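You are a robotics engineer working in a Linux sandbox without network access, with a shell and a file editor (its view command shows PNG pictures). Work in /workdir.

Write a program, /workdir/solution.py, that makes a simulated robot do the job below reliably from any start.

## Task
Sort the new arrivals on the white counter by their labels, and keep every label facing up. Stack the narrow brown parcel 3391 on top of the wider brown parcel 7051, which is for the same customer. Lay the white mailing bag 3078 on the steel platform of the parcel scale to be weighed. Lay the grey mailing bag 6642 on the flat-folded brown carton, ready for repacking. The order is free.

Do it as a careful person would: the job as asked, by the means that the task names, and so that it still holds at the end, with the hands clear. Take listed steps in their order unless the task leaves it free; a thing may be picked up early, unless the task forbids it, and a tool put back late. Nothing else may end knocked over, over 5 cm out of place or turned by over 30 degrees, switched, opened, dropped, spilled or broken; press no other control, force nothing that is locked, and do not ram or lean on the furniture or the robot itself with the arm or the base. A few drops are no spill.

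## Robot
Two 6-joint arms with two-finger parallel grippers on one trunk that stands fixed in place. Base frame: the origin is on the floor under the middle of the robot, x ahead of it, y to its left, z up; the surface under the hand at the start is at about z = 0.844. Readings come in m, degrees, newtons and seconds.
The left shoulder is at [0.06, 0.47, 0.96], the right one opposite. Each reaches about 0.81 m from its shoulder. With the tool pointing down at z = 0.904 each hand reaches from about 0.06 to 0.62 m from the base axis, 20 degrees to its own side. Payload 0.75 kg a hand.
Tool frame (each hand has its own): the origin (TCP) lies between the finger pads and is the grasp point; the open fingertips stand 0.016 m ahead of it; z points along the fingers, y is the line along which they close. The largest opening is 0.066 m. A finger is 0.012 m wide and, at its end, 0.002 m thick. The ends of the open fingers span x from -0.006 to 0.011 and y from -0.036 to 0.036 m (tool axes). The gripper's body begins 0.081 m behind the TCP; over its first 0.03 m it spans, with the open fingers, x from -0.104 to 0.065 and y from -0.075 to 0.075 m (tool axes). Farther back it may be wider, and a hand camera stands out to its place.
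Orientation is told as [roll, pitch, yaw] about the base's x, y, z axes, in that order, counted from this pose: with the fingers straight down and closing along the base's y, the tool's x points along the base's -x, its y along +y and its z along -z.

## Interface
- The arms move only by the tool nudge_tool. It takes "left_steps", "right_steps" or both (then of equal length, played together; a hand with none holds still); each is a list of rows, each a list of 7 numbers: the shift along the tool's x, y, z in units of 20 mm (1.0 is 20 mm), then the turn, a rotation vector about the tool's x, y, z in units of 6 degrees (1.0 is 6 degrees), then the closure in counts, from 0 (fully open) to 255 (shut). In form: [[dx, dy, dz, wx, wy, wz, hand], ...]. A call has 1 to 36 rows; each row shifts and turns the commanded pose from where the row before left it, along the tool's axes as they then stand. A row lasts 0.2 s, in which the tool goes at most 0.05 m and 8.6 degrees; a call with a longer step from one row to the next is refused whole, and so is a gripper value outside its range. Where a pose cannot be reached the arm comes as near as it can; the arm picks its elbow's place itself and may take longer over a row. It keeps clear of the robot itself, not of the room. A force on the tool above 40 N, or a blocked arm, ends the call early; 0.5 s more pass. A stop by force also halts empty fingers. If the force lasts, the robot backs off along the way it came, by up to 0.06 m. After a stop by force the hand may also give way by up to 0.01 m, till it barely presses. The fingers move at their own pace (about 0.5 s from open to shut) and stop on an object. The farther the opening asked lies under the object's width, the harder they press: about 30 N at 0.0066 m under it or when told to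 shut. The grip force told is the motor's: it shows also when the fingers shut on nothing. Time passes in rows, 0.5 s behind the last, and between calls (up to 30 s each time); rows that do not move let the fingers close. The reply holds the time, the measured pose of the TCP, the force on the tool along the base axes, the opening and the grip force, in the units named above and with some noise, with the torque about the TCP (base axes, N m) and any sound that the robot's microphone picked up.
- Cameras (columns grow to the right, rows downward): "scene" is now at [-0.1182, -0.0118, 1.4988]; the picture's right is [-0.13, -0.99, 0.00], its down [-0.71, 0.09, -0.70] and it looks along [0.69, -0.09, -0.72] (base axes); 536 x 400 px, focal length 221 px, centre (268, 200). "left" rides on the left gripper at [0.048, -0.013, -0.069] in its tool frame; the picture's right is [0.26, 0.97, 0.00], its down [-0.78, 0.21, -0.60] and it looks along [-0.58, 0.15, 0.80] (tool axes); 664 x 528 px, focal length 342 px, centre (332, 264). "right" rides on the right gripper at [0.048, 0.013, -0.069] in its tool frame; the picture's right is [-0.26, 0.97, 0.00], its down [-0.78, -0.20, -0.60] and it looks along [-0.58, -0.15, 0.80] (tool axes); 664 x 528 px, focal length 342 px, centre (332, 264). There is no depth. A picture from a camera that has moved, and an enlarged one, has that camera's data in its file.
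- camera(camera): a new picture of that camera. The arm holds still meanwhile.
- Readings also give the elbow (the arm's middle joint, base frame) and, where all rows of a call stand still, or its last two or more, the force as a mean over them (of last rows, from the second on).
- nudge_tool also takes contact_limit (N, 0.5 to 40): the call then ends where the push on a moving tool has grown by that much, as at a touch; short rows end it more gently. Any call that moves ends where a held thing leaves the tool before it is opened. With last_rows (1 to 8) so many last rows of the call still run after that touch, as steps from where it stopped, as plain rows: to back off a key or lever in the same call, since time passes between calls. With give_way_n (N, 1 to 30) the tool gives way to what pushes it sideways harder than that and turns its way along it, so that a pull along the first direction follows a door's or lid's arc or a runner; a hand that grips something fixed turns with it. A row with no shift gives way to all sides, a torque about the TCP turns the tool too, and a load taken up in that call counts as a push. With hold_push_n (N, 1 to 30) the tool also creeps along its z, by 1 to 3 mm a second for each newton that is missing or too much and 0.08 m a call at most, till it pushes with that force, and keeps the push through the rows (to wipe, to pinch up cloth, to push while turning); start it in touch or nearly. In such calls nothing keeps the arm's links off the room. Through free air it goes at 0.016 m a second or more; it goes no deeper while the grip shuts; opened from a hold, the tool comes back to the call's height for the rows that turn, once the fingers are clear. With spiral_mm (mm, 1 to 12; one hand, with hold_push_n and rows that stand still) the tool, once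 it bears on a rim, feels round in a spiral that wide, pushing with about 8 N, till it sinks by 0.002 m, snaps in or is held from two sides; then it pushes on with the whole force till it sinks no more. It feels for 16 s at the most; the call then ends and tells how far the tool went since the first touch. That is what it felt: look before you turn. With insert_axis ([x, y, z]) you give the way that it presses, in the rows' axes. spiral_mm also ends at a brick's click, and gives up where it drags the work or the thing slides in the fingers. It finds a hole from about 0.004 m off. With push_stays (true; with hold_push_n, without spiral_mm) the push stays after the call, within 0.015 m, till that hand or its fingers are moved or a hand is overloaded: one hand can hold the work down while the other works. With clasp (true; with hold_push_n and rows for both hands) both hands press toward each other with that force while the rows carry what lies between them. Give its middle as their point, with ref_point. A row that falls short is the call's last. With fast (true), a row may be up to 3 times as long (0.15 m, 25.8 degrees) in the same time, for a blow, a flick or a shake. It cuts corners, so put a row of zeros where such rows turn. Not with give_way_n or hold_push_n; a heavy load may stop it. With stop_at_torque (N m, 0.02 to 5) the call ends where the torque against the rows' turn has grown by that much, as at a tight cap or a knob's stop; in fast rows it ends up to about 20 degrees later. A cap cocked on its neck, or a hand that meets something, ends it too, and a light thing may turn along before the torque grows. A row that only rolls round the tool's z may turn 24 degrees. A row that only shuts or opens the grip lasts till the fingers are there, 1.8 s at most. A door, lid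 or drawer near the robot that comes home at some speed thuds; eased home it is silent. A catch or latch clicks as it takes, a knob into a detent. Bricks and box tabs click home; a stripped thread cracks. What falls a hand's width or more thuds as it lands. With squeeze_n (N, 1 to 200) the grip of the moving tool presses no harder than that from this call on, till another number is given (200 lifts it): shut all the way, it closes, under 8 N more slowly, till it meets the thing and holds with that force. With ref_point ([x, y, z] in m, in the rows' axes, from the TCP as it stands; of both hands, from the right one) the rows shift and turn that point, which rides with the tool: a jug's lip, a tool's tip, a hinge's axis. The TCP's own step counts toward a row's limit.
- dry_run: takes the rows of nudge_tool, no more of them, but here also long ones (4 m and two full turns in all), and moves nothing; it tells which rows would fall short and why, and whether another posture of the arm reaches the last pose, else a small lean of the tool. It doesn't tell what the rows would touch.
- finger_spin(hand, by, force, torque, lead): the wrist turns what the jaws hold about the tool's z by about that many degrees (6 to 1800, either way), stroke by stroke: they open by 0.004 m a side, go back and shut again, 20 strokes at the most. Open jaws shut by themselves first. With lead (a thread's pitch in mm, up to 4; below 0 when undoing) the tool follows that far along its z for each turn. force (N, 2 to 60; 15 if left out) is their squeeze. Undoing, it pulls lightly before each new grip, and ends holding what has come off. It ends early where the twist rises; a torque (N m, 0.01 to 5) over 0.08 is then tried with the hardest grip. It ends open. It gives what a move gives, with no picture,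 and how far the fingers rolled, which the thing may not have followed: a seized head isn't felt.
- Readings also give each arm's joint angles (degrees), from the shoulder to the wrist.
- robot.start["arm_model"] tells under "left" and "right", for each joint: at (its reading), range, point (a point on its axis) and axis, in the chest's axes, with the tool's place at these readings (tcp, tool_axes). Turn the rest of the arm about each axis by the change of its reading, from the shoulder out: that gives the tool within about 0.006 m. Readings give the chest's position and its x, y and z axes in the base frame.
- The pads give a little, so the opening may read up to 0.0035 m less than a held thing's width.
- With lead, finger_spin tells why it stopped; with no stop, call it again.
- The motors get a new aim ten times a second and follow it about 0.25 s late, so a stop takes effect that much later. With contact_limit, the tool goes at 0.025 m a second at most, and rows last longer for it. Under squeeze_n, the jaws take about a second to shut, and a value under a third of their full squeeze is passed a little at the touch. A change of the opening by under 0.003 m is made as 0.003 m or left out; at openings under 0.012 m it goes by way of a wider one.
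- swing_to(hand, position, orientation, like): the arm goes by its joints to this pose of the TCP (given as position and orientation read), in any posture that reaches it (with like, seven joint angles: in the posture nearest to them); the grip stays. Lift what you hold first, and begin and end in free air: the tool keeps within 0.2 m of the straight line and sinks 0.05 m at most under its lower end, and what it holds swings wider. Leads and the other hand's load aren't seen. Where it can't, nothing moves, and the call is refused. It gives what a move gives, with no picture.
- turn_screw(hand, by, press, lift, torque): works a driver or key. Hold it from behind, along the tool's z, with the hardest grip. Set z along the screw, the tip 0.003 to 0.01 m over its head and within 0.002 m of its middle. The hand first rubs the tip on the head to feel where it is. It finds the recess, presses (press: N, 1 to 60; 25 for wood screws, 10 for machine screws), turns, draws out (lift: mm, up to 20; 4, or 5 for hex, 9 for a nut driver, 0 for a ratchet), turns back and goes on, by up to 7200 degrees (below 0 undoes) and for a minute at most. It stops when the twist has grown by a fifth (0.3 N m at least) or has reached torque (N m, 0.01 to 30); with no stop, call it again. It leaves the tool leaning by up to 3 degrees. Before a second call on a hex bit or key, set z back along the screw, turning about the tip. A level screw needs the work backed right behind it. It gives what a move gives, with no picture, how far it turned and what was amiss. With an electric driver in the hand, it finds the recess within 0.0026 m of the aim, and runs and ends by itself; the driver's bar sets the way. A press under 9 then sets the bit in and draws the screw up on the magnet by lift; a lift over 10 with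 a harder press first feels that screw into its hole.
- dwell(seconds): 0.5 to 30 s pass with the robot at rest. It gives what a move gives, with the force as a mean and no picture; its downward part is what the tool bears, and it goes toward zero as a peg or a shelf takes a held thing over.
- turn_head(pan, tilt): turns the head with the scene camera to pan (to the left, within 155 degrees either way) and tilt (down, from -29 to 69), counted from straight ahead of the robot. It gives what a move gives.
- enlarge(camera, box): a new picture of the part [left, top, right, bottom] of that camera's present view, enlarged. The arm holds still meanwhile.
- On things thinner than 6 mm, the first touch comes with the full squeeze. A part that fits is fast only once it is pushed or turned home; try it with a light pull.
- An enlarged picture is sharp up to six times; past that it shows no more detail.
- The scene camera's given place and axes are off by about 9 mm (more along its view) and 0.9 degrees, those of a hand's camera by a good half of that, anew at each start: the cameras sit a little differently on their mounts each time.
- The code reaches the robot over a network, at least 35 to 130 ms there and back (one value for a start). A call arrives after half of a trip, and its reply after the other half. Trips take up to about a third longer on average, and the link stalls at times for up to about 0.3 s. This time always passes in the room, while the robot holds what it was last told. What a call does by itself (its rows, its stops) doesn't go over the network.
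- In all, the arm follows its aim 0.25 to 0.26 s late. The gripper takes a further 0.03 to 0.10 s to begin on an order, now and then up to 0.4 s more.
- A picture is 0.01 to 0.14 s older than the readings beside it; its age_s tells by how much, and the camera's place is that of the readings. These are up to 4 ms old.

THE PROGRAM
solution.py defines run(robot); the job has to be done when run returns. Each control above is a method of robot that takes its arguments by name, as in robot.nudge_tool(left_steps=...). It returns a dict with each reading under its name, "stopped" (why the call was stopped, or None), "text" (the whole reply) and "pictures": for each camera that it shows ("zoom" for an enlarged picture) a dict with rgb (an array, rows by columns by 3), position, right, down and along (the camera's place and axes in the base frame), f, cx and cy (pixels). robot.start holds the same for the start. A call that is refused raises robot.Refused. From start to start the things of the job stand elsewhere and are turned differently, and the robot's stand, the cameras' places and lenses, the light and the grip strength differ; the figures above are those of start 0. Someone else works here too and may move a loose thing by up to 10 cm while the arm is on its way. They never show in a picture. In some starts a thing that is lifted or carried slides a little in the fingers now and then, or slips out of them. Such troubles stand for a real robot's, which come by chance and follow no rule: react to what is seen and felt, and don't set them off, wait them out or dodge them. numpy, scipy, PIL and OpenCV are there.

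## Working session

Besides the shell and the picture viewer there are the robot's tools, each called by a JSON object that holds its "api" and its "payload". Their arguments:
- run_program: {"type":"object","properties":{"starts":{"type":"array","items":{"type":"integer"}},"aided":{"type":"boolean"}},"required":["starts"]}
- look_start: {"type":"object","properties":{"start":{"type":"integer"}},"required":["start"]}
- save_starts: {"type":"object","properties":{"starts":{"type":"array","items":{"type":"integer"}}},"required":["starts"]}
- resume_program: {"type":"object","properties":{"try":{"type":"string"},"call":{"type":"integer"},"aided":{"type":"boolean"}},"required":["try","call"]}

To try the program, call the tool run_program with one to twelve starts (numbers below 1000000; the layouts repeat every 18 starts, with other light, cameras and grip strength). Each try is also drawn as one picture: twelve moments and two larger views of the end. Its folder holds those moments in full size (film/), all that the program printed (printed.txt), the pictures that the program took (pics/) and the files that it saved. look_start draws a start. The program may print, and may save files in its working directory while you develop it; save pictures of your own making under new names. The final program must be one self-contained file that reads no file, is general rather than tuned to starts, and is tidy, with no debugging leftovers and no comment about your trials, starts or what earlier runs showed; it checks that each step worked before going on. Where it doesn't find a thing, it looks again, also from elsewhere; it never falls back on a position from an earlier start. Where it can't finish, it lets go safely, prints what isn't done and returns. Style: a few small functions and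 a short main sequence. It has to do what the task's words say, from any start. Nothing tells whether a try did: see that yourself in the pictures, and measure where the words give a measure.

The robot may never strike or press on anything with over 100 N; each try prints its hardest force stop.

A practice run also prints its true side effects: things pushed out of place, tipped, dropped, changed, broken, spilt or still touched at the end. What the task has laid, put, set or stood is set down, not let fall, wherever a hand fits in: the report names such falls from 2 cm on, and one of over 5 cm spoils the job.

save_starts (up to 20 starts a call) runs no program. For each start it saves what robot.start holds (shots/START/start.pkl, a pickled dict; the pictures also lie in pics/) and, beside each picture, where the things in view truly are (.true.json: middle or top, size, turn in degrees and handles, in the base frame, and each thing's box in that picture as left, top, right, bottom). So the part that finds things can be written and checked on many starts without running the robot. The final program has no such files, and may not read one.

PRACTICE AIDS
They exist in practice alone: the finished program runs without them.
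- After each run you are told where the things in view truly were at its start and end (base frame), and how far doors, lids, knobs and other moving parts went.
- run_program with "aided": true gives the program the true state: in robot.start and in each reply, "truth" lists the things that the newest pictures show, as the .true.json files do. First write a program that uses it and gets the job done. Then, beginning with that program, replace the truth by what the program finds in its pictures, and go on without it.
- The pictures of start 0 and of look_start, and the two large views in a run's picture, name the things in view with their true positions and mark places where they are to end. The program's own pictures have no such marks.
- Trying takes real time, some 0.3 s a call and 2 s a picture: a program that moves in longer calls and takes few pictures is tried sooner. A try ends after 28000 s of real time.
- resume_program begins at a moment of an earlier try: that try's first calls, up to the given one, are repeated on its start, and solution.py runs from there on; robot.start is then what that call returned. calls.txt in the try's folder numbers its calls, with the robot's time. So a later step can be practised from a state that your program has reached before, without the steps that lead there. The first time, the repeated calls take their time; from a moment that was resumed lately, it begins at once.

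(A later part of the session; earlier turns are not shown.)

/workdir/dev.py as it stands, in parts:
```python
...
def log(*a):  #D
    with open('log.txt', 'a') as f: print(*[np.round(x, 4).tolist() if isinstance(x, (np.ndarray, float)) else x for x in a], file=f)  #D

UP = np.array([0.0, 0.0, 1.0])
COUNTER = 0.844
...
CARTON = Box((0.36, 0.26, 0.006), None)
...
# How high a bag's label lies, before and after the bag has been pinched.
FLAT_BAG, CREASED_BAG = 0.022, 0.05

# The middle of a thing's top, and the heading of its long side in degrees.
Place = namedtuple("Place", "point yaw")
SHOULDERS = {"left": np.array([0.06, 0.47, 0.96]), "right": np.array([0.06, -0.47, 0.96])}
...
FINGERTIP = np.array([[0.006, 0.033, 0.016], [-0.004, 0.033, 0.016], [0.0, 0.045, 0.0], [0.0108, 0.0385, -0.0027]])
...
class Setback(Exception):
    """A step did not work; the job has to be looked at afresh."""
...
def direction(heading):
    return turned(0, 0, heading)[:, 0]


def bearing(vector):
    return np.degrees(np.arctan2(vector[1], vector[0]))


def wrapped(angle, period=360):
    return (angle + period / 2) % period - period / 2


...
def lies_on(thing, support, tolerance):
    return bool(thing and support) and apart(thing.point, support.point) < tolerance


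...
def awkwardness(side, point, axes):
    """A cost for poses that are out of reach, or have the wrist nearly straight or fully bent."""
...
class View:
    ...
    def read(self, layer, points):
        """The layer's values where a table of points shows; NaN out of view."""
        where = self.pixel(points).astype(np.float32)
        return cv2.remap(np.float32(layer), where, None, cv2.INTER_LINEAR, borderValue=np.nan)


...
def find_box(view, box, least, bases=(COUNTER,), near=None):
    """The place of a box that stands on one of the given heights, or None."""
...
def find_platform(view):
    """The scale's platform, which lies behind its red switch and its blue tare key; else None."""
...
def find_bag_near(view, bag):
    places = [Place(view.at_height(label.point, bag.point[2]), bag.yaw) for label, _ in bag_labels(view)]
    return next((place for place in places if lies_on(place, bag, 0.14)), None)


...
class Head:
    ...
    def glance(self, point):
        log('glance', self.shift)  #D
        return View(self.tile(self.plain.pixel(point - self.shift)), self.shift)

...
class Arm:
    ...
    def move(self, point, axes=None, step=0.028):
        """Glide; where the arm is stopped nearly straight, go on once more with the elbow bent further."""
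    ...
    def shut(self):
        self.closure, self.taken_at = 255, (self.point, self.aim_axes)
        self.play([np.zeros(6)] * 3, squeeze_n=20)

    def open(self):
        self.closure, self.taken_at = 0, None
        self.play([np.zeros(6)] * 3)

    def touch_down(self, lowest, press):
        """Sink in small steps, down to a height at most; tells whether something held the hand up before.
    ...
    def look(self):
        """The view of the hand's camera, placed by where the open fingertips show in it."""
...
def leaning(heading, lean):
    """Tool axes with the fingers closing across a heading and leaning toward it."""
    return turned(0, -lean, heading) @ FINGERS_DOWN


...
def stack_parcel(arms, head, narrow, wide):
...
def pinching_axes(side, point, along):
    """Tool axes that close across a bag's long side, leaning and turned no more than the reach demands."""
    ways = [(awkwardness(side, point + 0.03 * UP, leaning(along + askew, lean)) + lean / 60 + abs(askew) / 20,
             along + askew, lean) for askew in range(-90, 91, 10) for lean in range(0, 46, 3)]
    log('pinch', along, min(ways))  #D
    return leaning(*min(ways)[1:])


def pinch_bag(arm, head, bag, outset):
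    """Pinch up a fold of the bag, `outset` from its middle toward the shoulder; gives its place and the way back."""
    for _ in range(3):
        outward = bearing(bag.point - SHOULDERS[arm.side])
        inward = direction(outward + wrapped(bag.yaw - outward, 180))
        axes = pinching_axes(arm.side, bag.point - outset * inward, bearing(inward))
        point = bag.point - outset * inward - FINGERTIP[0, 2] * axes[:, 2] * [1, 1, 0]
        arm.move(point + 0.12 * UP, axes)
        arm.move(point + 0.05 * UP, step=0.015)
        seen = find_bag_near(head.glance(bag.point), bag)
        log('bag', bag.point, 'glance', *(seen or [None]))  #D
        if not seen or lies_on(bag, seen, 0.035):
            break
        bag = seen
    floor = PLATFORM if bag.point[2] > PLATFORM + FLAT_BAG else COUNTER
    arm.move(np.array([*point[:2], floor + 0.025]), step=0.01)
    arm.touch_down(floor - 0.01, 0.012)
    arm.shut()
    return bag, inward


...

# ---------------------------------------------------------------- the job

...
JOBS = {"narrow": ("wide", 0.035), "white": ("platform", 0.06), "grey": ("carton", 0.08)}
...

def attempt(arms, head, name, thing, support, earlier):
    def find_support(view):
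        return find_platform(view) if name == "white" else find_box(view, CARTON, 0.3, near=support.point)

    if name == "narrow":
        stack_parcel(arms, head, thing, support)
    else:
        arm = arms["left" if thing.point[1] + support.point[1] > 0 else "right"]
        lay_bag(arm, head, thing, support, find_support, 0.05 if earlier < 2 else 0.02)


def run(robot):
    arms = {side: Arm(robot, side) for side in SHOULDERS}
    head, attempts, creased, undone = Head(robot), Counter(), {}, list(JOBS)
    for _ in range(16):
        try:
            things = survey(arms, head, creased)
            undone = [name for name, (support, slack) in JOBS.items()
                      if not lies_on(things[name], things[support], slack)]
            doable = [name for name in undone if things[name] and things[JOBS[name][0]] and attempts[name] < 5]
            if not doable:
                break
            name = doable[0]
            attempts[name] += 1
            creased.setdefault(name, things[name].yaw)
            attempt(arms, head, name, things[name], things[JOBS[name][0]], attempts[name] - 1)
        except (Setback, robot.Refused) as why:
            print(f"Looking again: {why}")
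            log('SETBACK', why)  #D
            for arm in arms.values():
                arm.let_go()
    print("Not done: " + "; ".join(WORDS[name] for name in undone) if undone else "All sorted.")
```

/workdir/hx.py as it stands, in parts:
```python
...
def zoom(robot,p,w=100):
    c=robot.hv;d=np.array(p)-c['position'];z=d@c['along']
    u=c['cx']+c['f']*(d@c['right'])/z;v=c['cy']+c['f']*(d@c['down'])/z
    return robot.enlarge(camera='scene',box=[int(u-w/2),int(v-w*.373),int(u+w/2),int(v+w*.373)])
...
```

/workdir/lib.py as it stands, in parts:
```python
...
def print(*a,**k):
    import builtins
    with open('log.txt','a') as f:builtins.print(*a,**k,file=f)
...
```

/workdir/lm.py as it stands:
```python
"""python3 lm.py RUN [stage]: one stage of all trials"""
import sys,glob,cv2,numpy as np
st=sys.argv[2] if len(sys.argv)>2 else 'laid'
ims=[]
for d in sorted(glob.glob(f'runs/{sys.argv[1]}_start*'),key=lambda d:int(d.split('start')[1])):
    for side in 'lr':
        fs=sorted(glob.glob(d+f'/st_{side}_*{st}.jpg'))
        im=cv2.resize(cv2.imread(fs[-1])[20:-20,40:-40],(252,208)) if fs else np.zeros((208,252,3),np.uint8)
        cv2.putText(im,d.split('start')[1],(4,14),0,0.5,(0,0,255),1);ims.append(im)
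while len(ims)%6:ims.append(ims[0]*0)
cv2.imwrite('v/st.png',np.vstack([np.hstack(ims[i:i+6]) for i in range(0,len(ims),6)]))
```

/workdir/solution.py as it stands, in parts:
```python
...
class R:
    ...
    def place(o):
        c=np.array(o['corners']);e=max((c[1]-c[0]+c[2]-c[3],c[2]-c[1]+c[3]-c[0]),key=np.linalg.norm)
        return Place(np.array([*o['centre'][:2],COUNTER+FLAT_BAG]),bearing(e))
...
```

{"api": "run_program", "payload": {"starts": [24012,24013,24014,24017,25002,25003,25004,25007,26010,26011,26012,26015], "aided": true}}

```text
start 24012: the program ran to its end; ended at 73 s after 48 calls; force stops 0; side effects: none; picture: runs/034_start24012/film.png
truly, at the start (base frame, m): parcel middle [0.368, -0.059, 0.881], turned 175.0 degrees; parcel middle [0.557, -0.042, 0.891], turned -128.0 degrees; mailing bag middle [0.624, 0.199, 0.854]; scale platform top [0.399, 0.23, 0.888], turned -90.0 degrees; mailing bag middle [0.641, -0.33, 0.857]; flat-folded carton middle [0.38, -0.37, 0.847], turned -90.0 degrees; scale tare key middle [0.254, 0.15, 0.877], slid to -0.0 (shut 0.0, open 0.002); parcel scale middle [0.37, 0.23, 0.866], turned -90.0 degrees; scale power switch middle [0.255, 0.315, 0.879], turned to 12.0 degrees (shut -12.0, open 12.0)
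truly, at the end (base frame, m): parcel middle [0.368, -0.059, 0.881], turned 175.0 degrees; parcel middle [0.557, -0.042, 0.891], turned -128.0 degrees; mailing bag middle [0.38, 0.242, 0.904]; scale platform top [0.399, 0.23, 0.888], turned -90.0 degrees; mailing bag middle [0.376, -0.371, 0.884]; flat-folded carton middle [0.38, -0.37, 0.847], turned -90.0 degrees; scale power switch middle [0.255, 0.315, 0.879], turned to 12.0 degrees (shut -12.0, open 12.0); parcel scale middle [0.37, 0.23, 0.866], turned -90.0 degrees; scale tare key middle [0.254, 0.15, 0.877], slid to -0.0 (shut 0.0, open 0.002)
truly, parts that move: scale tare key slides from 0 (shut) to 2 (open) mm: -0 at the start, -0 to -0 on the way, -0 at the end; scale power switch turns from -12 (shut) to 12 (open) degrees: 12 at the start, 12 to 12 on the way, 12 at the end

start 24013: the program ran to its end; ended at 77 s after 48 calls; force stops 0; side effects: none; picture: runs/034_start24013/film.png
truly, at the start (base frame, m): parcel middle [0.466, 0.11, 0.881], turned -46.0 degrees; parcel middle [0.679, 0.057, 0.891], turned -68.0 degrees; mailing bag middle [0.624, 0.299, 0.854]; scale platform top [0.399, 0.33, 0.888], turned -90.0 degrees; mailing bag middle [0.638, -0.232, 0.855]; flat-folded carton middle [0.396, -0.331, 0.847], turned -77.0 degrees; scale tare key middle [0.254, 0.25, 0.877], slid to -0.0 (shut 0.0, open 0.002); parcel scale middle [0.37, 0.33, 0.866], turned -90.0 degrees; scale power switch middle [0.255, 0.415, 0.879], turned to 12.0 degrees (shut -12.0, open 12.0)
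truly, at the end (base frame, m): parcel middle [0.466, 0.11, 0.881], turned -46.0 degrees; parcel middle [0.679, 0.057, 0.891], turned -68.0 degrees; mailing bag middle [0.377, 0.342, 0.907]; scale platform top [0.399, 0.33, 0.888], turned -90.0 degrees; mailing bag middle [0.374, -0.33, 0.871]; flat-folded carton middle [0.396, -0.331, 0.847], turned -77.0 degrees; scale power switch middle [0.255, 0.415, 0.879], turned to 12.0 degrees (shut -12.0, open 12.0); parcel scale middle [0.37, 0.33, 0.866], turned -90.0 degrees; scale tare key middle [0.254, 0.25, 0.877], slid to -0.0 (shut 0.0, open 0.002)
truly, parts that move: scale tare key slides from 0 (shut) to 2 (open) mm: -0 at the start, -0 to -0 on the way, -0 at the end; scale power switch turns from -12 (shut) to 12 (open) degrees: 12 at the start, 12 to 12 on the way, 12 at the end

start 24014: the program ran to its end; ended at 75 s after 46 calls; force stops 0; side effects: none; picture: runs/034_start24014/film.png
truly, at the start (base frame, m): parcel middle [0.309, -0.114, 0.881], turned 157.0 degrees; parcel middle [0.531, -0.09, 0.891], turned 164.0 degrees; mailing bag middle [0.624, 0.149, 0.854]; scale platform top [0.399, 0.18, 0.888], turned -90.0 degrees; mailing bag middle [0.638, -0.382, 0.855]; flat-folded carton middle [0.413, -0.419, 0.847], turned -85.0 degrees; scale tare key middle [0.254, 0.1, 0.877], slid to -0.0 (shut 0.0, open 0.002); parcel scale middle [0.37, 0.18, 0.866], turned -90.0 degrees; scale power switch middle [0.255, 0.265, 0.879], turned to 12.0 degrees (shut -12.0, open 12.0)
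truly, at the end (base frame, m): parcel middle [0.309, -0.114, 0.881], turned 157.0 degrees; parcel middle [0.531, -0.09, 0.891], turned 164.0 degrees; mailing bag middle [0.388, 0.189, 0.907]; scale platform top [0.399, 0.18, 0.888], turned -90.0 degrees; mailing bag middle [0.399, -0.411, 0.884]; flat-folded carton middle [0.413, -0.419, 0.847], turned -85.0 degrees; scale power switch middle [0.255, 0.265, 0.879], turned to 12.0 degrees (shut -12.0, open 12.0); parcel scale middle [0.37, 0.18, 0.866], turned -90.0 degrees; scale tare key middle [0.254, 0.1, 0.877], slid to -0.0 (shut 0.0, open 0.002)
truly, parts that move: scale tare key slides from 0 (shut) to 2 (open) mm: -0 at the start, -0 to -0 on the way, -0 at the end; scale power switch turns from -12 (shut) to 12 (open) degrees: 12 at the start, 12 to 12 on the way, 12 at the end

start 24017: the program ran to its end; ended at 71 s after 45 calls; force stops 0; side effects: none; picture: runs/034_start24017/film.png
truly, at the start (base frame, m): parcel middle [0.369, 0.084, 0.881], turned 74.0 degrees; parcel middle [0.651, 0.141, 0.891], turned 88.0 degrees; mailing bag middle [0.674, 0.348, 0.854]; scale platform top [0.449, 0.38, 0.888], turned -90.0 degrees; mailing bag middle [0.688, -0.182, 0.855]; flat-folded carton middle [0.46, -0.226, 0.847], turned -86.0 degrees; parcel scale middle [0.42, 0.38, 0.866], turned -90.0 degrees; scale tare key middle [0.304, 0.3, 0.877], slid to -0.0 (shut 0.0, open 0.002); scale power switch middle [0.305, 0.465, 0.879], turned to 12.0 degrees (shut -12.0, open 12.0)
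truly, at the end (base frame, m): parcel middle [0.369, 0.084, 0.881], turned 74.0 degrees; parcel middle [0.651, 0.141, 0.891], turned 88.0 degrees; mailing bag middle [0.427, 0.406, 0.911]; scale platform top [0.449, 0.38, 0.888], turned -90.0 degrees; mailing bag middle [0.441, -0.217, 0.887]; flat-folded carton middle [0.459, -0.226, 0.847], turned -86.0 degrees; scale power switch middle [0.305, 0.465, 0.879], turned to 12.0 degrees (shut -12.0, open 12.0); scale tare key middle [0.304, 0.3, 0.877], slid to -0.0 (shut 0.0, open 0.002); parcel scale middle [0.42, 0.38, 0.866], turned -90.0 degrees
truly, parts that move: scale tare key slides from 0 (shut) to 2 (open) mm: -0 at the start, -0 to -0 on the way, -0 at the end; scale power switch turns from -12 (shut) to 12 (open) degrees: 12 at the start, 12 to 12 on the way, 12 at the end

start 25002: the program ran to its end; ended at 75 s after 46 calls; force stops 0; side effects: none; picture: runs/034_start25002/film.png
truly, at the start (base frame, m): parcel middle [0.368, -0.059, 0.881], turned 175.0 degrees; parcel middle [0.557, -0.042, 0.891], turned -128.0 degrees; mailing bag middle [0.624, 0.198, 0.854]; scale platform top [0.399, 0.23, 0.888], turned -90.0 degrees; mailing bag middle [0.641, -0.33, 0.857]; flat-folded carton middle [0.38, -0.37, 0.847], turned -90.0 degrees; scale tare key middle [0.254, 0.15, 0.877], slid to -0.0 (shut 0.0, open 0.002); parcel scale middle [0.37, 0.23, 0.866], turned -90.0 degrees; scale power switch middle [0.255, 0.315, 0.879], turned to 12.0 degrees (shut -12.0, open 12.0)
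truly, at the end (base frame, m): parcel middle [0.368, -0.059, 0.881], turned 175.0 degrees; parcel middle [0.557, -0.042, 0.891], turned -128.0 degrees; mailing bag middle [0.383, 0.235, 0.903]; scale platform top [0.399, 0.23, 0.888], turned -90.0 degrees; mailing bag middle [0.373, -0.373, 0.875]; flat-folded carton middle [0.38, -0.37, 0.847], turned -90.0 degrees; scale power switch middle [0.255, 0.315, 0.879], turned to 12.0 degrees (shut -12.0, open 12.0); parcel scale middle [0.37, 0.23, 0.866], turned -90.0 degrees; scale tare key middle [0.254, 0.15, 0.877], slid to -0.0 (shut 0.0, open 0.002)
truly, parts that move: scale tare key slides from 0 (shut) to 2 (open) mm: -0 at the start, -0 to -0 on the way, -0 at the end; scale power switch turns from -12 (shut) to 12 (open) degrees: 12 at the start, 12 to 12 on the way, 12 at the end

start 25003: the program ran to its end; ended at 76 s after 46 calls; force stops 0; side effects: none; picture: runs/034_start25003/film.png
truly, at the start (base frame, m): parcel middle [0.466, 0.11, 0.881], turned -46.0 degrees; parcel middle [0.679, 0.057, 0.891], turned -68.0 degrees; mailing bag middle [0.624, 0.299, 0.854]; scale platform top [0.399, 0.33, 0.888], turned -90.0 degrees; mailing bag middle [0.638, -0.232, 0.855]; flat-folded carton middle [0.396, -0.331, 0.847], turned -77.0 degrees; scale tare key middle [0.254, 0.25, 0.877], slid to -0.0 (shut 0.0, open 0.002); parcel scale middle [0.37, 0.33, 0.866], turned -90.0 degrees; scale power switch middle [0.255, 0.415, 0.879], turned to 12.0 degrees (shut -12.0, open 12.0)
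truly, at the end (base frame, m): parcel middle [0.466, 0.11, 0.881], turned -46.0 degrees; parcel middle [0.679, 0.057, 0.891], turned -68.0 degrees; mailing bag middle [0.391, 0.334, 0.906]; scale platform top [0.399, 0.33, 0.888], turned -90.0 degrees; mailing bag middle [0.387, -0.331, 0.873]; flat-folded carton middle [0.396, -0.331, 0.847], turned -77.0 degrees; scale power switch middle [0.255, 0.415, 0.879], turned to 12.0 degrees (shut -12.0, open 12.0); parcel scale middle [0.37, 0.33, 0.866], turned -90.0 degrees; scale tare key middle [0.254, 0.25, 0.877], slid to -0.0 (shut 0.0, open 0.002)
truly, parts that move: scale tare key slides from 0 (shut) to 2 (open) mm: -0 at the start, -0 to -0 on the way, -0 at the end; scale power switch turns from -12 (shut) to 12 (open) degrees: 12 at the start, 12 to 12 on the way, 12 at the end

start 25004: the program ran to its end; ended at 75 s after 45 calls; force stops 0; side effects: none; picture: runs/034_start25004/film.png
truly, at the start (base frame, m): parcel middle [0.309, -0.114, 0.881], turned 157.0 degrees; parcel middle [0.531, -0.09, 0.891], turned 164.0 degrees; mailing bag middle [0.624, 0.148, 0.854]; scale platform top [0.399, 0.18, 0.888], turned -90.0 degrees; mailing bag middle [0.638, -0.382, 0.855]; flat-folded carton middle [0.413, -0.419, 0.847], turned -85.0 degrees; scale tare key middle [0.254, 0.1, 0.877], slid to -0.0 (shut 0.0, open 0.002); parcel scale middle [0.37, 0.18, 0.866], turned -90.0 degrees; scale power switch middle [0.255, 0.265, 0.879], turned to 12.0 degrees (shut -12.0, open 12.0)
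truly, at the end (base frame, m): parcel middle [0.309, -0.114, 0.881], turned 157.0 degrees; parcel middle [0.531, -0.09, 0.891], turned 164.0 degrees; mailing bag middle [0.386, 0.183, 0.912]; mailing bag middle [0.386, -0.397, 0.876]; flat-folded carton middle [0.413, -0.419, 0.847], turned -85.0 degrees; scale power switch middle [0.255, 0.265, 0.879], turned to 12.0 degrees (shut -12.0, open 12.0); parcel scale middle [0.37, 0.18, 0.866], turned -90.0 degrees; scale tare key middle [0.254, 0.1, 0.877], slid to -0.0 (shut 0.0, open 0.002)
truly, parts that move: scale tare key slides from 0 (shut) to 2 (open) mm: -0 at the start, -0 to -0 on the way, -0 at the end; scale power switch turns from -12 (shut) to 12 (open) degrees: 12 at the start, 12 to 12 on the way, 12 at the end

start 25007: the program ran to its end; ended at 73 s after 44 calls; force stops 0; side effects: none; picture: runs/034_start25007/film.png
truly, at the start (base frame, m): parcel middle [0.369, 0.084, 0.881], turned 74.0 degrees; parcel middle [0.651, 0.141, 0.891], turned 88.0 degrees; mailing bag middle [0.674, 0.349, 0.854]; scale platform top [0.449, 0.38, 0.888], turned -90.0 degrees; mailing bag middle [0.688, -0.182, 0.855]; flat-folded carton middle [0.46, -0.226, 0.847], turned -86.0 degrees; scale tare key middle [0.304, 0.3, 0.877], slid to -0.0 (shut 0.0, open 0.002); parcel scale middle [0.42, 0.38, 0.866], turned -90.0 degrees; scale power switch middle [0.305, 0.465, 0.879], turned to 12.0 degrees (shut -12.0, open 12.0)
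truly, at the end (base frame, m): parcel middle [0.369, 0.084, 0.881], turned 74.0 degrees; parcel middle [0.651, 0.141, 0.891], turned 88.0 degrees; mailing bag middle [0.448, 0.378, 0.901]; scale platform top [0.449, 0.38, 0.888], turned -90.0 degrees; mailing bag middle [0.442, -0.232, 0.876]; flat-folded carton middle [0.46, -0.226, 0.847], turned -86.0 degrees; scale power switch middle [0.305, 0.465, 0.879], turned to 12.0 degrees (shut -12.0, open 12.0); scale tare key middle [0.304, 0.3, 0.877], slid to -0.0 (shut 0.0, open 0.002); parcel scale middle [0.42, 0.38, 0.866], turned -90.0 degrees
truly, parts that move: scale tare key slides from 0 (shut) to 2 (open) mm: -0 at the start, -0 to -0 on the way, -0 at the end; scale power switch turns from -12 (shut) to 12 (open) degrees: 12 at the start, 12 to 12 on the way, 12 at the end

start 26010: the program ran to its end; ended at 74 s after 45 calls; force stops 0; side effects: none; picture: runs/034_start26010/film.png
truly, at the start (base frame, m): parcel middle [0.368, -0.059, 0.881], turned 175.0 degrees; parcel middle [0.557, -0.042, 0.891], turned -128.0 degrees; mailing bag middle [0.624, 0.199, 0.854]; scale platform top [0.399, 0.23, 0.888], turned -90.0 degrees; mailing bag middle [0.641, -0.33, 0.857]; flat-folded carton middle [0.38, -0.37, 0.847], turned -90.0 degrees; scale tare key middle [0.254, 0.15, 0.877], slid to -0.0 (shut 0.0, open 0.002); parcel scale middle [0.37, 0.23, 0.866], turned -90.0 degrees; scale power switch middle [0.255, 0.315, 0.879], turned to 12.0 degrees (shut -12.0, open 12.0)
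truly, at the end (base frame, m): parcel middle [0.368, -0.059, 0.881], turned 175.0 degrees; parcel middle [0.557, -0.042, 0.891], turned -128.0 degrees; mailing bag middle [0.399, 0.251, 0.906]; scale platform top [0.399, 0.23, 0.888], turned -90.0 degrees; mailing bag middle [0.386, -0.363, 0.88]; flat-folded carton middle [0.38, -0.37, 0.847], turned -90.0 degrees; scale power switch middle [0.255, 0.315, 0.879], turned to 12.0 degrees (shut -12.0, open 12.0); parcel scale middle [0.37, 0.23, 0.866], turned -90.0 degrees; scale tare key middle [0.254, 0.15, 0.877], slid to -0.0 (shut 0.0, open 0.002)
truly, parts that move: scale tare key slides from 0 (shut) to 2 (open) mm: -0 at the start, -0 to -0 on the way, -0 at the end; scale power switch turns from -12 (shut) to 12 (open) degrees: 12 at the start, 12 to 12 on the way, 12 at the end

start 26011: the program ran to its end; ended at 76 s after 47 calls; force stops 0; side effects: none; picture: runs/034_start26011/film.png
truly, at the start (base frame, m): parcel middle [0.466, 0.11, 0.881], turned -46.0 degrees; parcel middle [0.679, 0.057, 0.891], turned -68.0 degrees; mailing bag middle [0.624, 0.298, 0.854]; scale platform top [0.399, 0.33, 0.888], turned -90.0 degrees; mailing bag middle [0.638, -0.232, 0.855]; flat-folded carton middle [0.396, -0.331, 0.847], turned -77.0 degrees; scale tare key middle [0.254, 0.25, 0.877], slid to -0.0 (shut 0.0, open 0.002); parcel scale middle [0.37, 0.33, 0.866], turned -90.0 degrees; scale power switch middle [0.255, 0.415, 0.879], turned to 12.0 degrees (shut -12.0, open 12.0)
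truly, at the end (base frame, m): parcel middle [0.466, 0.11, 0.881], turned -46.0 degrees; parcel middle [0.679, 0.057, 0.891], turned -68.0 degrees; mailing bag middle [0.392, 0.343, 0.906]; scale platform top [0.399, 0.33, 0.888], turned -90.0 degrees; mailing bag middle [0.381, -0.323, 0.873]; flat-folded carton middle [0.396, -0.331, 0.847], turned -77.0 degrees; scale power switch middle [0.255, 0.415, 0.879], turned to 12.0 degrees (shut -12.0, open 12.0); parcel scale middle [0.37, 0.33, 0.866], turned -90.0 degrees; scale tare key middle [0.254, 0.25, 0.877], slid to -0.0 (shut 0.0, open 0.002)
truly, parts that move: scale tare key slides from 0 (shut) to 2 (open) mm: -0 at the start, -0 to -0 on the way, -0 at the end; scale power switch turns from -12 (shut) to 12 (open) degrees: 12 at the start, 12 to 12 on the way, 12 at the end

start 26012: the program ran to its end; ended at 74 s after 45 calls; force stops 0; side effects: none; picture: runs/034_start26012/film.png
truly, at the start (base frame, m): parcel middle [0.309, -0.114, 0.881], turned 157.0 degrees; parcel middle [0.531, -0.09, 0.891], turned 164.0 degrees; mailing bag middle [0.624, 0.149, 0.854]; scale platform top [0.399, 0.18, 0.888], turned -90.0 degrees; mailing bag middle [0.638, -0.382, 0.855]; flat-folded carton middle [0.413, -0.419, 0.847], turned -85.0 degrees; scale tare key middle [0.254, 0.1, 0.877], slid to -0.0 (shut 0.0, open 0.002); parcel scale middle [0.37, 0.18, 0.866], turned -90.0 degrees; scale power switch middle [0.255, 0.265, 0.879], turned to 12.0 degrees (shut -12.0, open 12.0)
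truly, at the end (base frame, m): parcel middle [0.309, -0.114, 0.881], turned 157.0 degrees; parcel middle [0.531, -0.09, 0.891], turned 164.0 degrees; mailing bag middle [0.4, 0.189, 0.906]; scale platform top [0.399, 0.18, 0.888], turned -90.0 degrees; mailing bag middle [0.412, -0.427, 0.873]; flat-folded carton middle [0.413, -0.419, 0.847], turned -85.0 degrees; scale power switch middle [0.255, 0.265, 0.879], turned to 12.0 degrees (shut -12.0, open 12.0); parcel scale middle [0.37, 0.18, 0.866], turned -90.0 degrees; scale tare key middle [0.254, 0.1, 0.877], slid to -0.0 (shut 0.0, open 0.002)
truly, parts that move: scale tare key slides from 0 (shut) to 2 (open) mm: -0 at the start, -0 to -0 on the way, -0 at the end; scale power switch turns from -12 (shut) to 12 (open) degrees: 12 at the start, 12 to 12 on the way, 12 at the end

start 26015: the program ran to its end; ended at 71 s after 43 calls; force stops 0; side effects: none; picture: runs/034_start26015/film.png
truly, at the start (base frame, m): parcel middle [0.369, 0.084, 0.881], turned 74.0 degrees; parcel middle [0.651, 0.141, 0.891], turned 88.0 degrees; mailing bag middle [0.674, 0.349, 0.854]; scale platform top [0.449, 0.38, 0.888], turned -90.0 degrees; mailing bag middle [0.688, -0.182, 0.855]; flat-folded carton middle [0.46, -0.226, 0.847], turned -86.0 degrees; scale tare key middle [0.304, 0.3, 0.877], slid to -0.0 (shut 0.0, open 0.002); parcel scale middle [0.42, 0.38, 0.866], turned -90.0 degrees; scale power switch middle [0.305, 0.465, 0.879], turned to 12.0 degrees (shut -12.0, open 12.0)
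truly, at the end (base frame, m): parcel middle [0.369, 0.084, 0.881], turned 74.0 degrees; parcel middle [0.651, 0.141, 0.891], turned 88.0 degrees; mailing bag middle [0.447, 0.376, 0.907]; scale platform top [0.449, 0.38, 0.888], turned -90.0 degrees; mailing bag middle [0.456, -0.217, 0.875]; flat-folded carton middle [0.46, -0.226, 0.847], turned -86.0 degrees; scale power switch middle [0.305, 0.465, 0.879], turned to 12.0 degrees (shut -12.0, open 12.0); scale tare key middle [0.304, 0.3, 0.877], slid to -0.0 (shut 0.0, open 0.002); parcel scale middle [0.42, 0.38, 0.866], turned -90.0 degrees
truly, parts that move: scale tare key slides from 0 (shut) to 2 (open) mm: -0 at the start, -0 to -0 on the way, -0 at the end; scale power switch turns from -12 (shut) to 12 (open) degrees: 12 at the start, 12 to 12 on the way, 12 at the end
```

```bash
cd /workdir && python3 rel.py 034 | sort -k2,2 && python3 lm.py 034
```

```text
034 24012 l tcp [-57   2  19] gap 13 A82 | over A73 t[-2, 0] c-tcp [ 33   5 -24] low -43 | laid [-19  12  16] top 46 A84 t[-8, 5]
034 24012 r tcp [-54   0  19] gap 11 A78 | over A45 t[51, 5] c-tcp [ -2   6 -45] low -136 | laid [-4 -1 34] top 68 A78 t[6, -2]
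034 24013 l tcp [-58   2  18] gap 14 A86 | over A62 t[11, -27] c-tcp [ 28   6 -37] low -110 | laid [-22  12  19] top 52 A70 t[-7, -2]
034 24013 r tcp [-57   0  18] gap 15 A89 | over A82 t[6, -14] c-tcp [ 36   0 -24] low -68 | laid [-22   1  21] top 56 A87 t[-7, -7]
034 24014 l tcp [-60   6  21] gap 16 A81 | over A45 t[30, -16] c-tcp [ 23  15 -53] low -131 | laid [-11   9  19] top 53 A61 t[-8, -1]
034 24014 r tcp [-56   1  19] gap 16 A91 | over A65 t[-5, -15] c-tcp [ 36  -3 -35] low -78 | laid [-14   8  34] top 76 A64 t[-26, -8]
034 24017 l tcp [-58   4  19] gap 11 A82 | over A37 t[38, -22] c-tcp [ -7  22 -66] low -157 | laid [-22  26  23] top 62 A54 t[6, -6]
034 24017 r tcp [-60 -10  28] gap 22 A88 | over A58 t[-7, -7] c-tcp [ 30  17 -52] low -87 | laid [-19   9  37] top 105 A53 t[-36, -17]
034 25002 l tcp [-52   2  19] gap 14 A89 | over A71 t[12, -1] c-tcp [ 30  -2 -38] low -80 | laid [-16   5  15] top 41 A85 t[-5, 3]
034 25002 r tcp [-50   3  19] gap 18 A80 | over A48 t[42, -12] c-tcp [  7   6 -38] low -121 | laid [-7 -3 25] top 69 A77 t[6, -1]
034 25003 l tcp [-51   2  18] gap 14 A79 | over A64 t[18, -16] c-tcp [ 21   8 -39] low -93 | laid [-8  4 18] top 47 A80 t[0, 7]
034 25003 r tcp [-51  -1  19] gap 16 A85 | over A65 t[2, 13] c-tcp [ 39  -7 -34] low -98 | laid [-9  0 23] top 67 A76 t[-10, 3]
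034 25004 l tcp [-53   6  21] gap 13 A86 | over A41 t[51, -3] c-tcp [ -1  -4 -66] low -118 | laid [-13   3  24] top 72 A56 t[18, -3]
034 25004 r tcp [-49   0  18] gap 14 A79 | over A59 t[26, -12] c-tcp [ 22  13 -48] low -107 | laid [-27  22  26] top 82 A65 t[14, -2]
034 25007 l tcp [-51   1  18] gap 13 A89 | over A75 t[-1, -2] c-tcp [ 35   1 -26] low -46 | laid [-1 -2 13] top 37 A93 t[-2, 4]
034 25007 r tcp [-53  -9  29] gap 18 A89 | over A70 t[0, 0] c-tcp [ 38  12 -43] low -89 | laid [-18  -6  26] top 71 A68 t[-14, -3]
034 26010 l tcp [-41   2  21] gap 13 A86 | over A49 t[14, 2] c-tcp [ 27   7 -49] low -104 | laid [ 0 21 18] top 46 A67 t[-1, 0]
034 26010 r tcp [-38   1  18] gap 13 A75 | over A65 t[26, 26] c-tcp [ 17   5 -21] low -89 | laid [ 6  7 30] top 85 A75 t[14, -5]
034 26011 l tcp [-40  -1  18] gap 14 A78 | over A73 t[-7, -6] c-tcp [ 23   7 -24] low -54 | laid [-7 13 18] top 51 A79 t[-11, 1]
034 26011 r tcp [-39  -1  21] gap 17 A79 | over A57 t[-12, -30] c-tcp [ 20  14 -23] low -94 | laid [-15   8  23] top 60 A70 t[-6, -7]
034 26012 l tcp [-39  10  24] gap 11 A76 | over A70 t[-11, -16] c-tcp [ 28  -1 -25] low -60 | laid [ 1  9 18] top 62 A82 t[-17, -3]
034 26012 r tcp [-39   1  20] gap 14 A75 | over A62 t[-32, -8] c-tcp [ 38  -6 -24] low -95 | laid [-1 -8 23] top 56 A80 t[-13, 4]
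034 26015 l tcp [-48   5  19] gap 14 A70 | over A50 t[23, -42] c-tcp [ 29   7 -35] low -135 | laid [-2 -4 19] top 71 A78 t[-16, -6]
034 26015 r tcp [-41 -11  30] gap 16 A74 | over A45 t[12, -7] c-tcp [ 19  13 -64] low -133 | laid [-4  9 25] top 69 A66 t[-6, -1]
```

View /workdir/v/st.png

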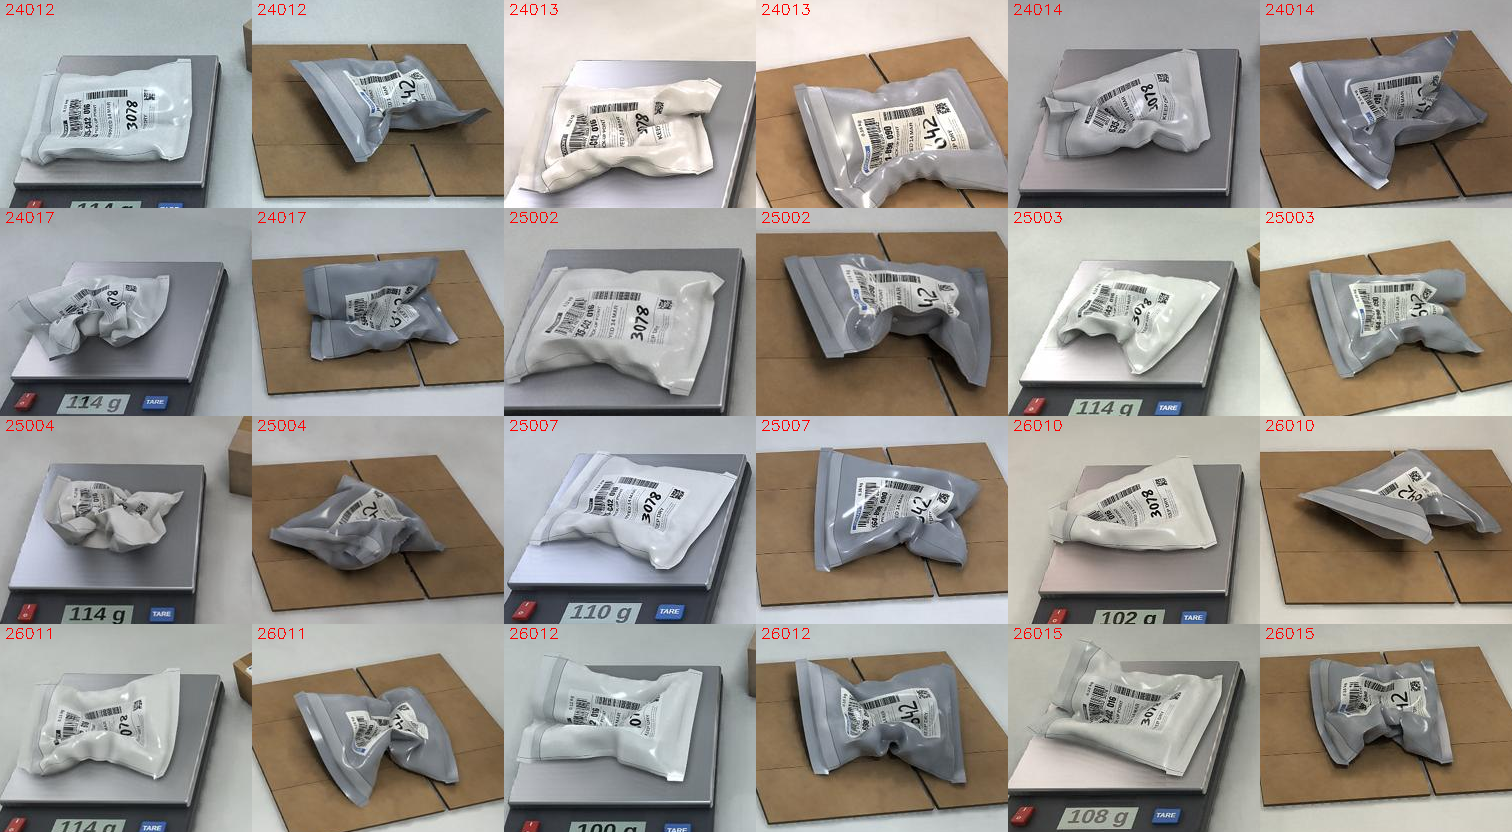

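```bash
cd /workdir && ls runs/034_start26012/film runs/034_start26012/pics | tr '\n' ' '; python3 - <<'E'
import cv2,glob,numpy as np
ims=[]
for k in (26010,26012,26015):
    fs=sorted(glob.glob(f'runs/034_start{k}/pics/*zoom.png'))
    ims.append(cv2.imread(fs[3]))
print([i.shape for i in ims])
cv2.imwrite('v/a.png',np.hstack(ims))
E
```

```text
runs/034_start26012/film: 00_0s.png 01_6s.png 02_8s.png 03_22s.png 04_27s.png 05_33s.png 06_40s.png 07_46s.png 08_52s.png 09_65s.png 10_73s.png 11_74s.png  runs/034_start26012/pics: 000_left.json 000_left.png 000_right.json 000_right.png 000_scene.json 000_scene.png 005_scene.json 005_scene.png 016_zoom.json 016_zoom.png 020_zoom.json 020_zoom.png 025_zoom.json 025_zoom.png 030_zoom.json 030_zoom.png 042_zoom.json 042_zoom.png 046_zoom.json 046_zoom.png 051_zoom.json 051_zoom.png 056_zoom.json 056_zoom.png [(400, 536, 3), (400, 536, 3), (400, 536, 3)]
```

View /workdir/v/a.png

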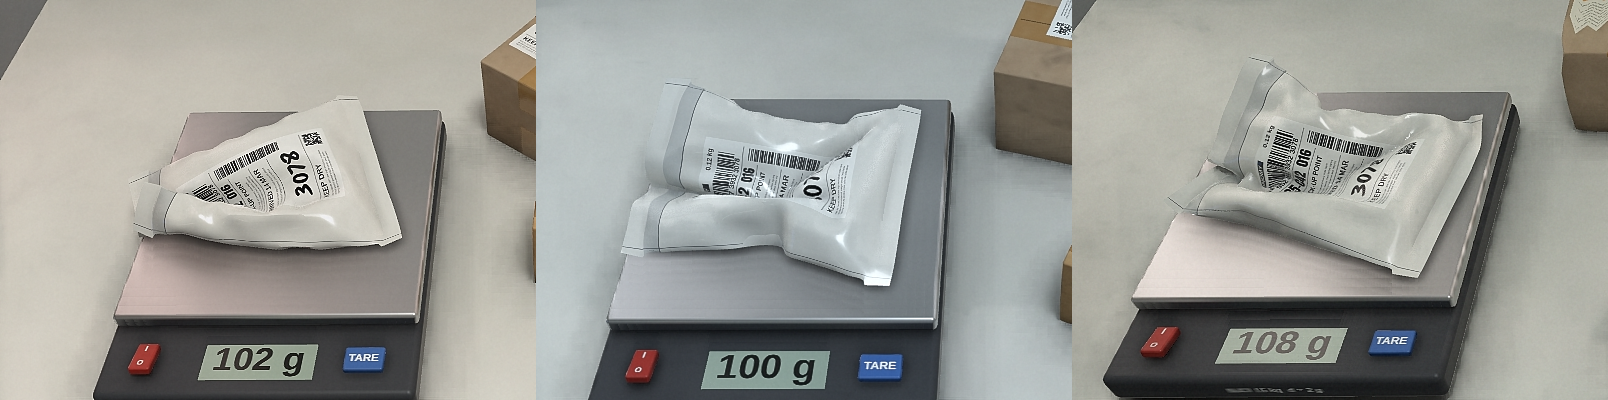

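View /workdir/runs/034_start26012/film.png

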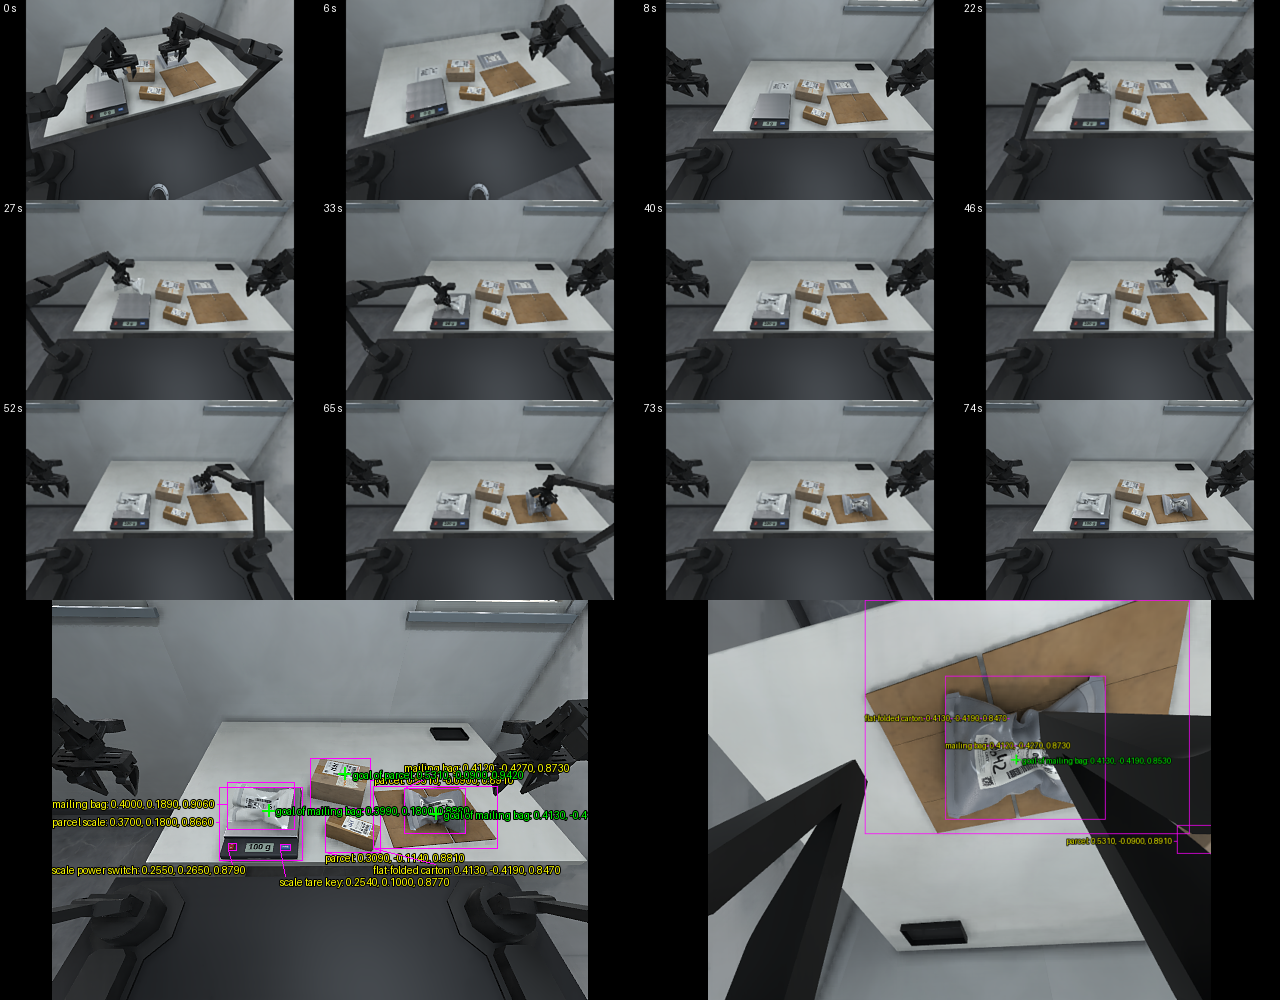

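```bash
cd /workdir && cp dev.py dev_025.py && python3 - <<'E'
s=open('dev.py').read()
a=s.index('def pinch_bag(');b=s.index('# ---------------------------------------------------------------- the job')
s=s[:a]+'''def bag_directions(side, bag):
    """Along a bag, away from the shoulder; and across it, away from the robot."""
    outward = bearing(bag.point - SHOULDERS[side])
    return direction(outward + wrapped(bag.yaw - outward, 180)), direction(wrapped(bag.yaw + 90, 180))


def pinch_bag(arm, head, bag, short):
    """Pinch up a fold of the bag, `short` of its middle toward its near long edge; gives the bag's place."""
    along, across = bag_directions(arm.side, bag)
    for _ in range(3):
        axes = pinching_axes(arm.side, bag.point - short * across, bearing(along))
        offset = -short * across - FINGERTIP[0, 2] * axes[:, 2] * [1, 1, 0]
        arm.move(bag.point + offset + 0.12 * UP, axes)
        arm.look()
        arm.move(bag.point + offset + 0.05 * UP, step=0.015)
        seen = find_bag_near(head.glance(bag.point), bag)
        log('bag', bag.point, 'glance', *(seen or [None]))  #D
        if not seen or lies_on(bag, seen, 0.035):
            break
        bag = seen
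    # The hand's camera sees only part of the label's length, but all of its width.
    seen = find_bag_near(arm.look(), bag)
    log('bag', bag.point, 'hand', *(seen or [None]))  #D
    if lies_on(bag, seen, 0.06):
        bag = Place(bag.point + (seen.point - bag.point) @ across * across, bag.yaw)
        arm.move(bag.point + offset + 0.085 * UP, step=0.015)
        arm.move(bag.point + offset + 0.05 * UP, step=0.015)
    arm.move(bag.point + offset + 0.003 * UP, step=0.01)
    arm.touch_down(COUNTER - 0.01, 0.012)
    arm.shut()
    return bag


def lay_bag(arm, head, bag, target, find_target):
    """Carry a lifted bag over its place, sweep its hanging side out flat, and let go once it lies."""
    along, across = bag_directions(arm.side, bag)
    offset, axes = (arm.aim - bag.point) * [1, 1, 0] + 0.008 * along, arm.aim_axes
    for _ in range(3):
        arm.move(target.point + offset + 0.085 * across + CARRY * UP, step=0.018)
        seen = find_target(head.glance(target.point - [0.04, 0, 0]))
        log('target', target.point, 'glance', *(seen or [None]))  #D
        if not seen or lies_on(target, seen, 0.015):
            break
        target = seen
    for beyond, height, tilt in ((0.075, 0.13, 0), (-0.008, 0.078, 12), (0.018, 0.04, 12)):
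        tilted = Rotation.from_rotvec(tilt * np.cross(UP, across), degrees=True).as_matrix() @ axes
        arm.move(target.point + offset + beyond * across + height * UP, tilted, 0.012)
    arm.open()
    arm.move(arm.aim + 0.12 * UP)


def move_bag(arms, head, colour, bag, support, creased, earlier):
    def find_support(view):
        return find_platform(view) if colour == "white" else find_box(view, CARTON, 0.3, near=support.point)

    arm = arms["left" if bag.point[1] + support.point[1] > 0 else "right"]
    flat = colour not in creased
    bag = pinch_bag(arm, head, bag, 0.046 + 0.004 * earlier if flat else 0.028)
    creased[colour] = bag.yaw
    arm.move(np.array([*arm.aim[:2], support.point[2] + CARRY + 0.01]), step=0.012)
    if lies_on(bag, find_bag_near(head.glance(bag.point), bag), 0.04):
        if flat:
            del creased[colour]
        raise Setback(f"the fingers missed the {colour} bag")
    lay_bag(arm, head, bag, support, find_support)


'''+s[b:]
s=s.replace("awkwardness(side, point + 0.03 * UP, leaning(along + askew, lean))","awkwardness(side, point + 0.01 * UP, leaning(along + askew, lean))")
a=s.index('def attempt(');b=s.index('def run(')
s=s[:a]+s[b:]
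s=s.replace('''            name = doable[0]
            attempts[name] += 1
            creased.setdefault(name, things[name].yaw)
            attempt(arms, head, name, things[name], things[JOBS[name][0]], attempts[name] - 1)
''','''            name = doable[0]
            thing, support = things[name], things[JOBS[name][0]]
            attempts[name] += 1
            if name == "narrow":
                stack_parcel(arms, head, thing, support)
            else:
                move_bag(arms, head, name, thing, support, creased, attempts[name] - 1)
''')
s=s.replace('''FLAT_BAG, CREASED_BAG = 0.022, 0.05
''','''FLAT_BAG, CREASED_BAG = 0.022, 0.042
# A pinched bag hangs less far than this under the hand.
CARRY = 0.17
''')
open('dev.py','w').write(s)
E
cp dev.py solution.py; python3 -c "import dev"; cat wz.py holds.sh
```

```text
"""python3 wz.py RUN...: final look of both bags, cropped from the last panorama"""
import sys,glob,numpy as np,cv2,re
import dev,fin
ims=[]
for run in sys.argv[1:]:
  for d in sorted(glob.glob(f'runs/{run}_start*'),key=lambda d:int(d.split('start')[1])):
    P=fin.panos(d)
    p=dev.stitch(P[-1]); v=dev.View(p)
    L=open(d+'/log.txt').read()
    row=[]
    for k in ('platform','carton'):
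        m=re.findall(r'THING %s \[(.*?)\]'%k,L)[-1]
        u=v.pixel(np.array(eval(m))).astype(int)
        im=cv2.getRectSubPix(p['rgb'],(380,300),(float(u[0]),float(u[1]-30)))
        row.append(cv2.resize(im,None,fx=0.66,fy=0.66,interpolation=cv2.INTER_AREA))
    im=np.hstack(row); cv2.putText(im,d[5:],(5,16),0,0.55,(0,0,255),2); ims.append(im)
while len(ims)%3: ims.append(ims[0]*0)
cv2.imwrite('v/wz.png',np.vstack([np.hstack(ims[i:i+3]) for i in range(0,len(ims),3)]))
for f in runs/$1_*/log.txt; do echo -n "${f:5:12}: "; grep -o 'gap [0-9.]* [0-9.]*' $f | awk '{s=($2<0.03)?1:0; if(s&&!p){printf " | "; n=0} if(s&&(n<4)){printf "%s/%d ",$2*1000,$3} n++; p=s}'; echo; done
```

```bash
cd /workdir && python3 - <<'E'
s=open('dev.py').read()
s=s.replace('''    if lies_on(bag, find_bag_near(head.glance(bag.point), bag), 0.04):
        if flat:
            del creased[colour]
''','''    if arm.gap < 0.003 and lies_on(bag, find_bag_near(head.glance(bag.point), bag), 0.04):
        arm.open()
        if flat:
            del creased[colour]
''')
open('dev.py','w').write(s)
E
cp dev.py solution.py; python3 -c "import dev; print([ (n,n%18) for n in range(108,120)])"
```

```text
[(108, 0), (109, 1), (110, 2), (111, 3), (112, 4), (113, 5), (114, 6), (115, 7), (116, 8), (117, 9), (118, 10), (119, 11)]
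```

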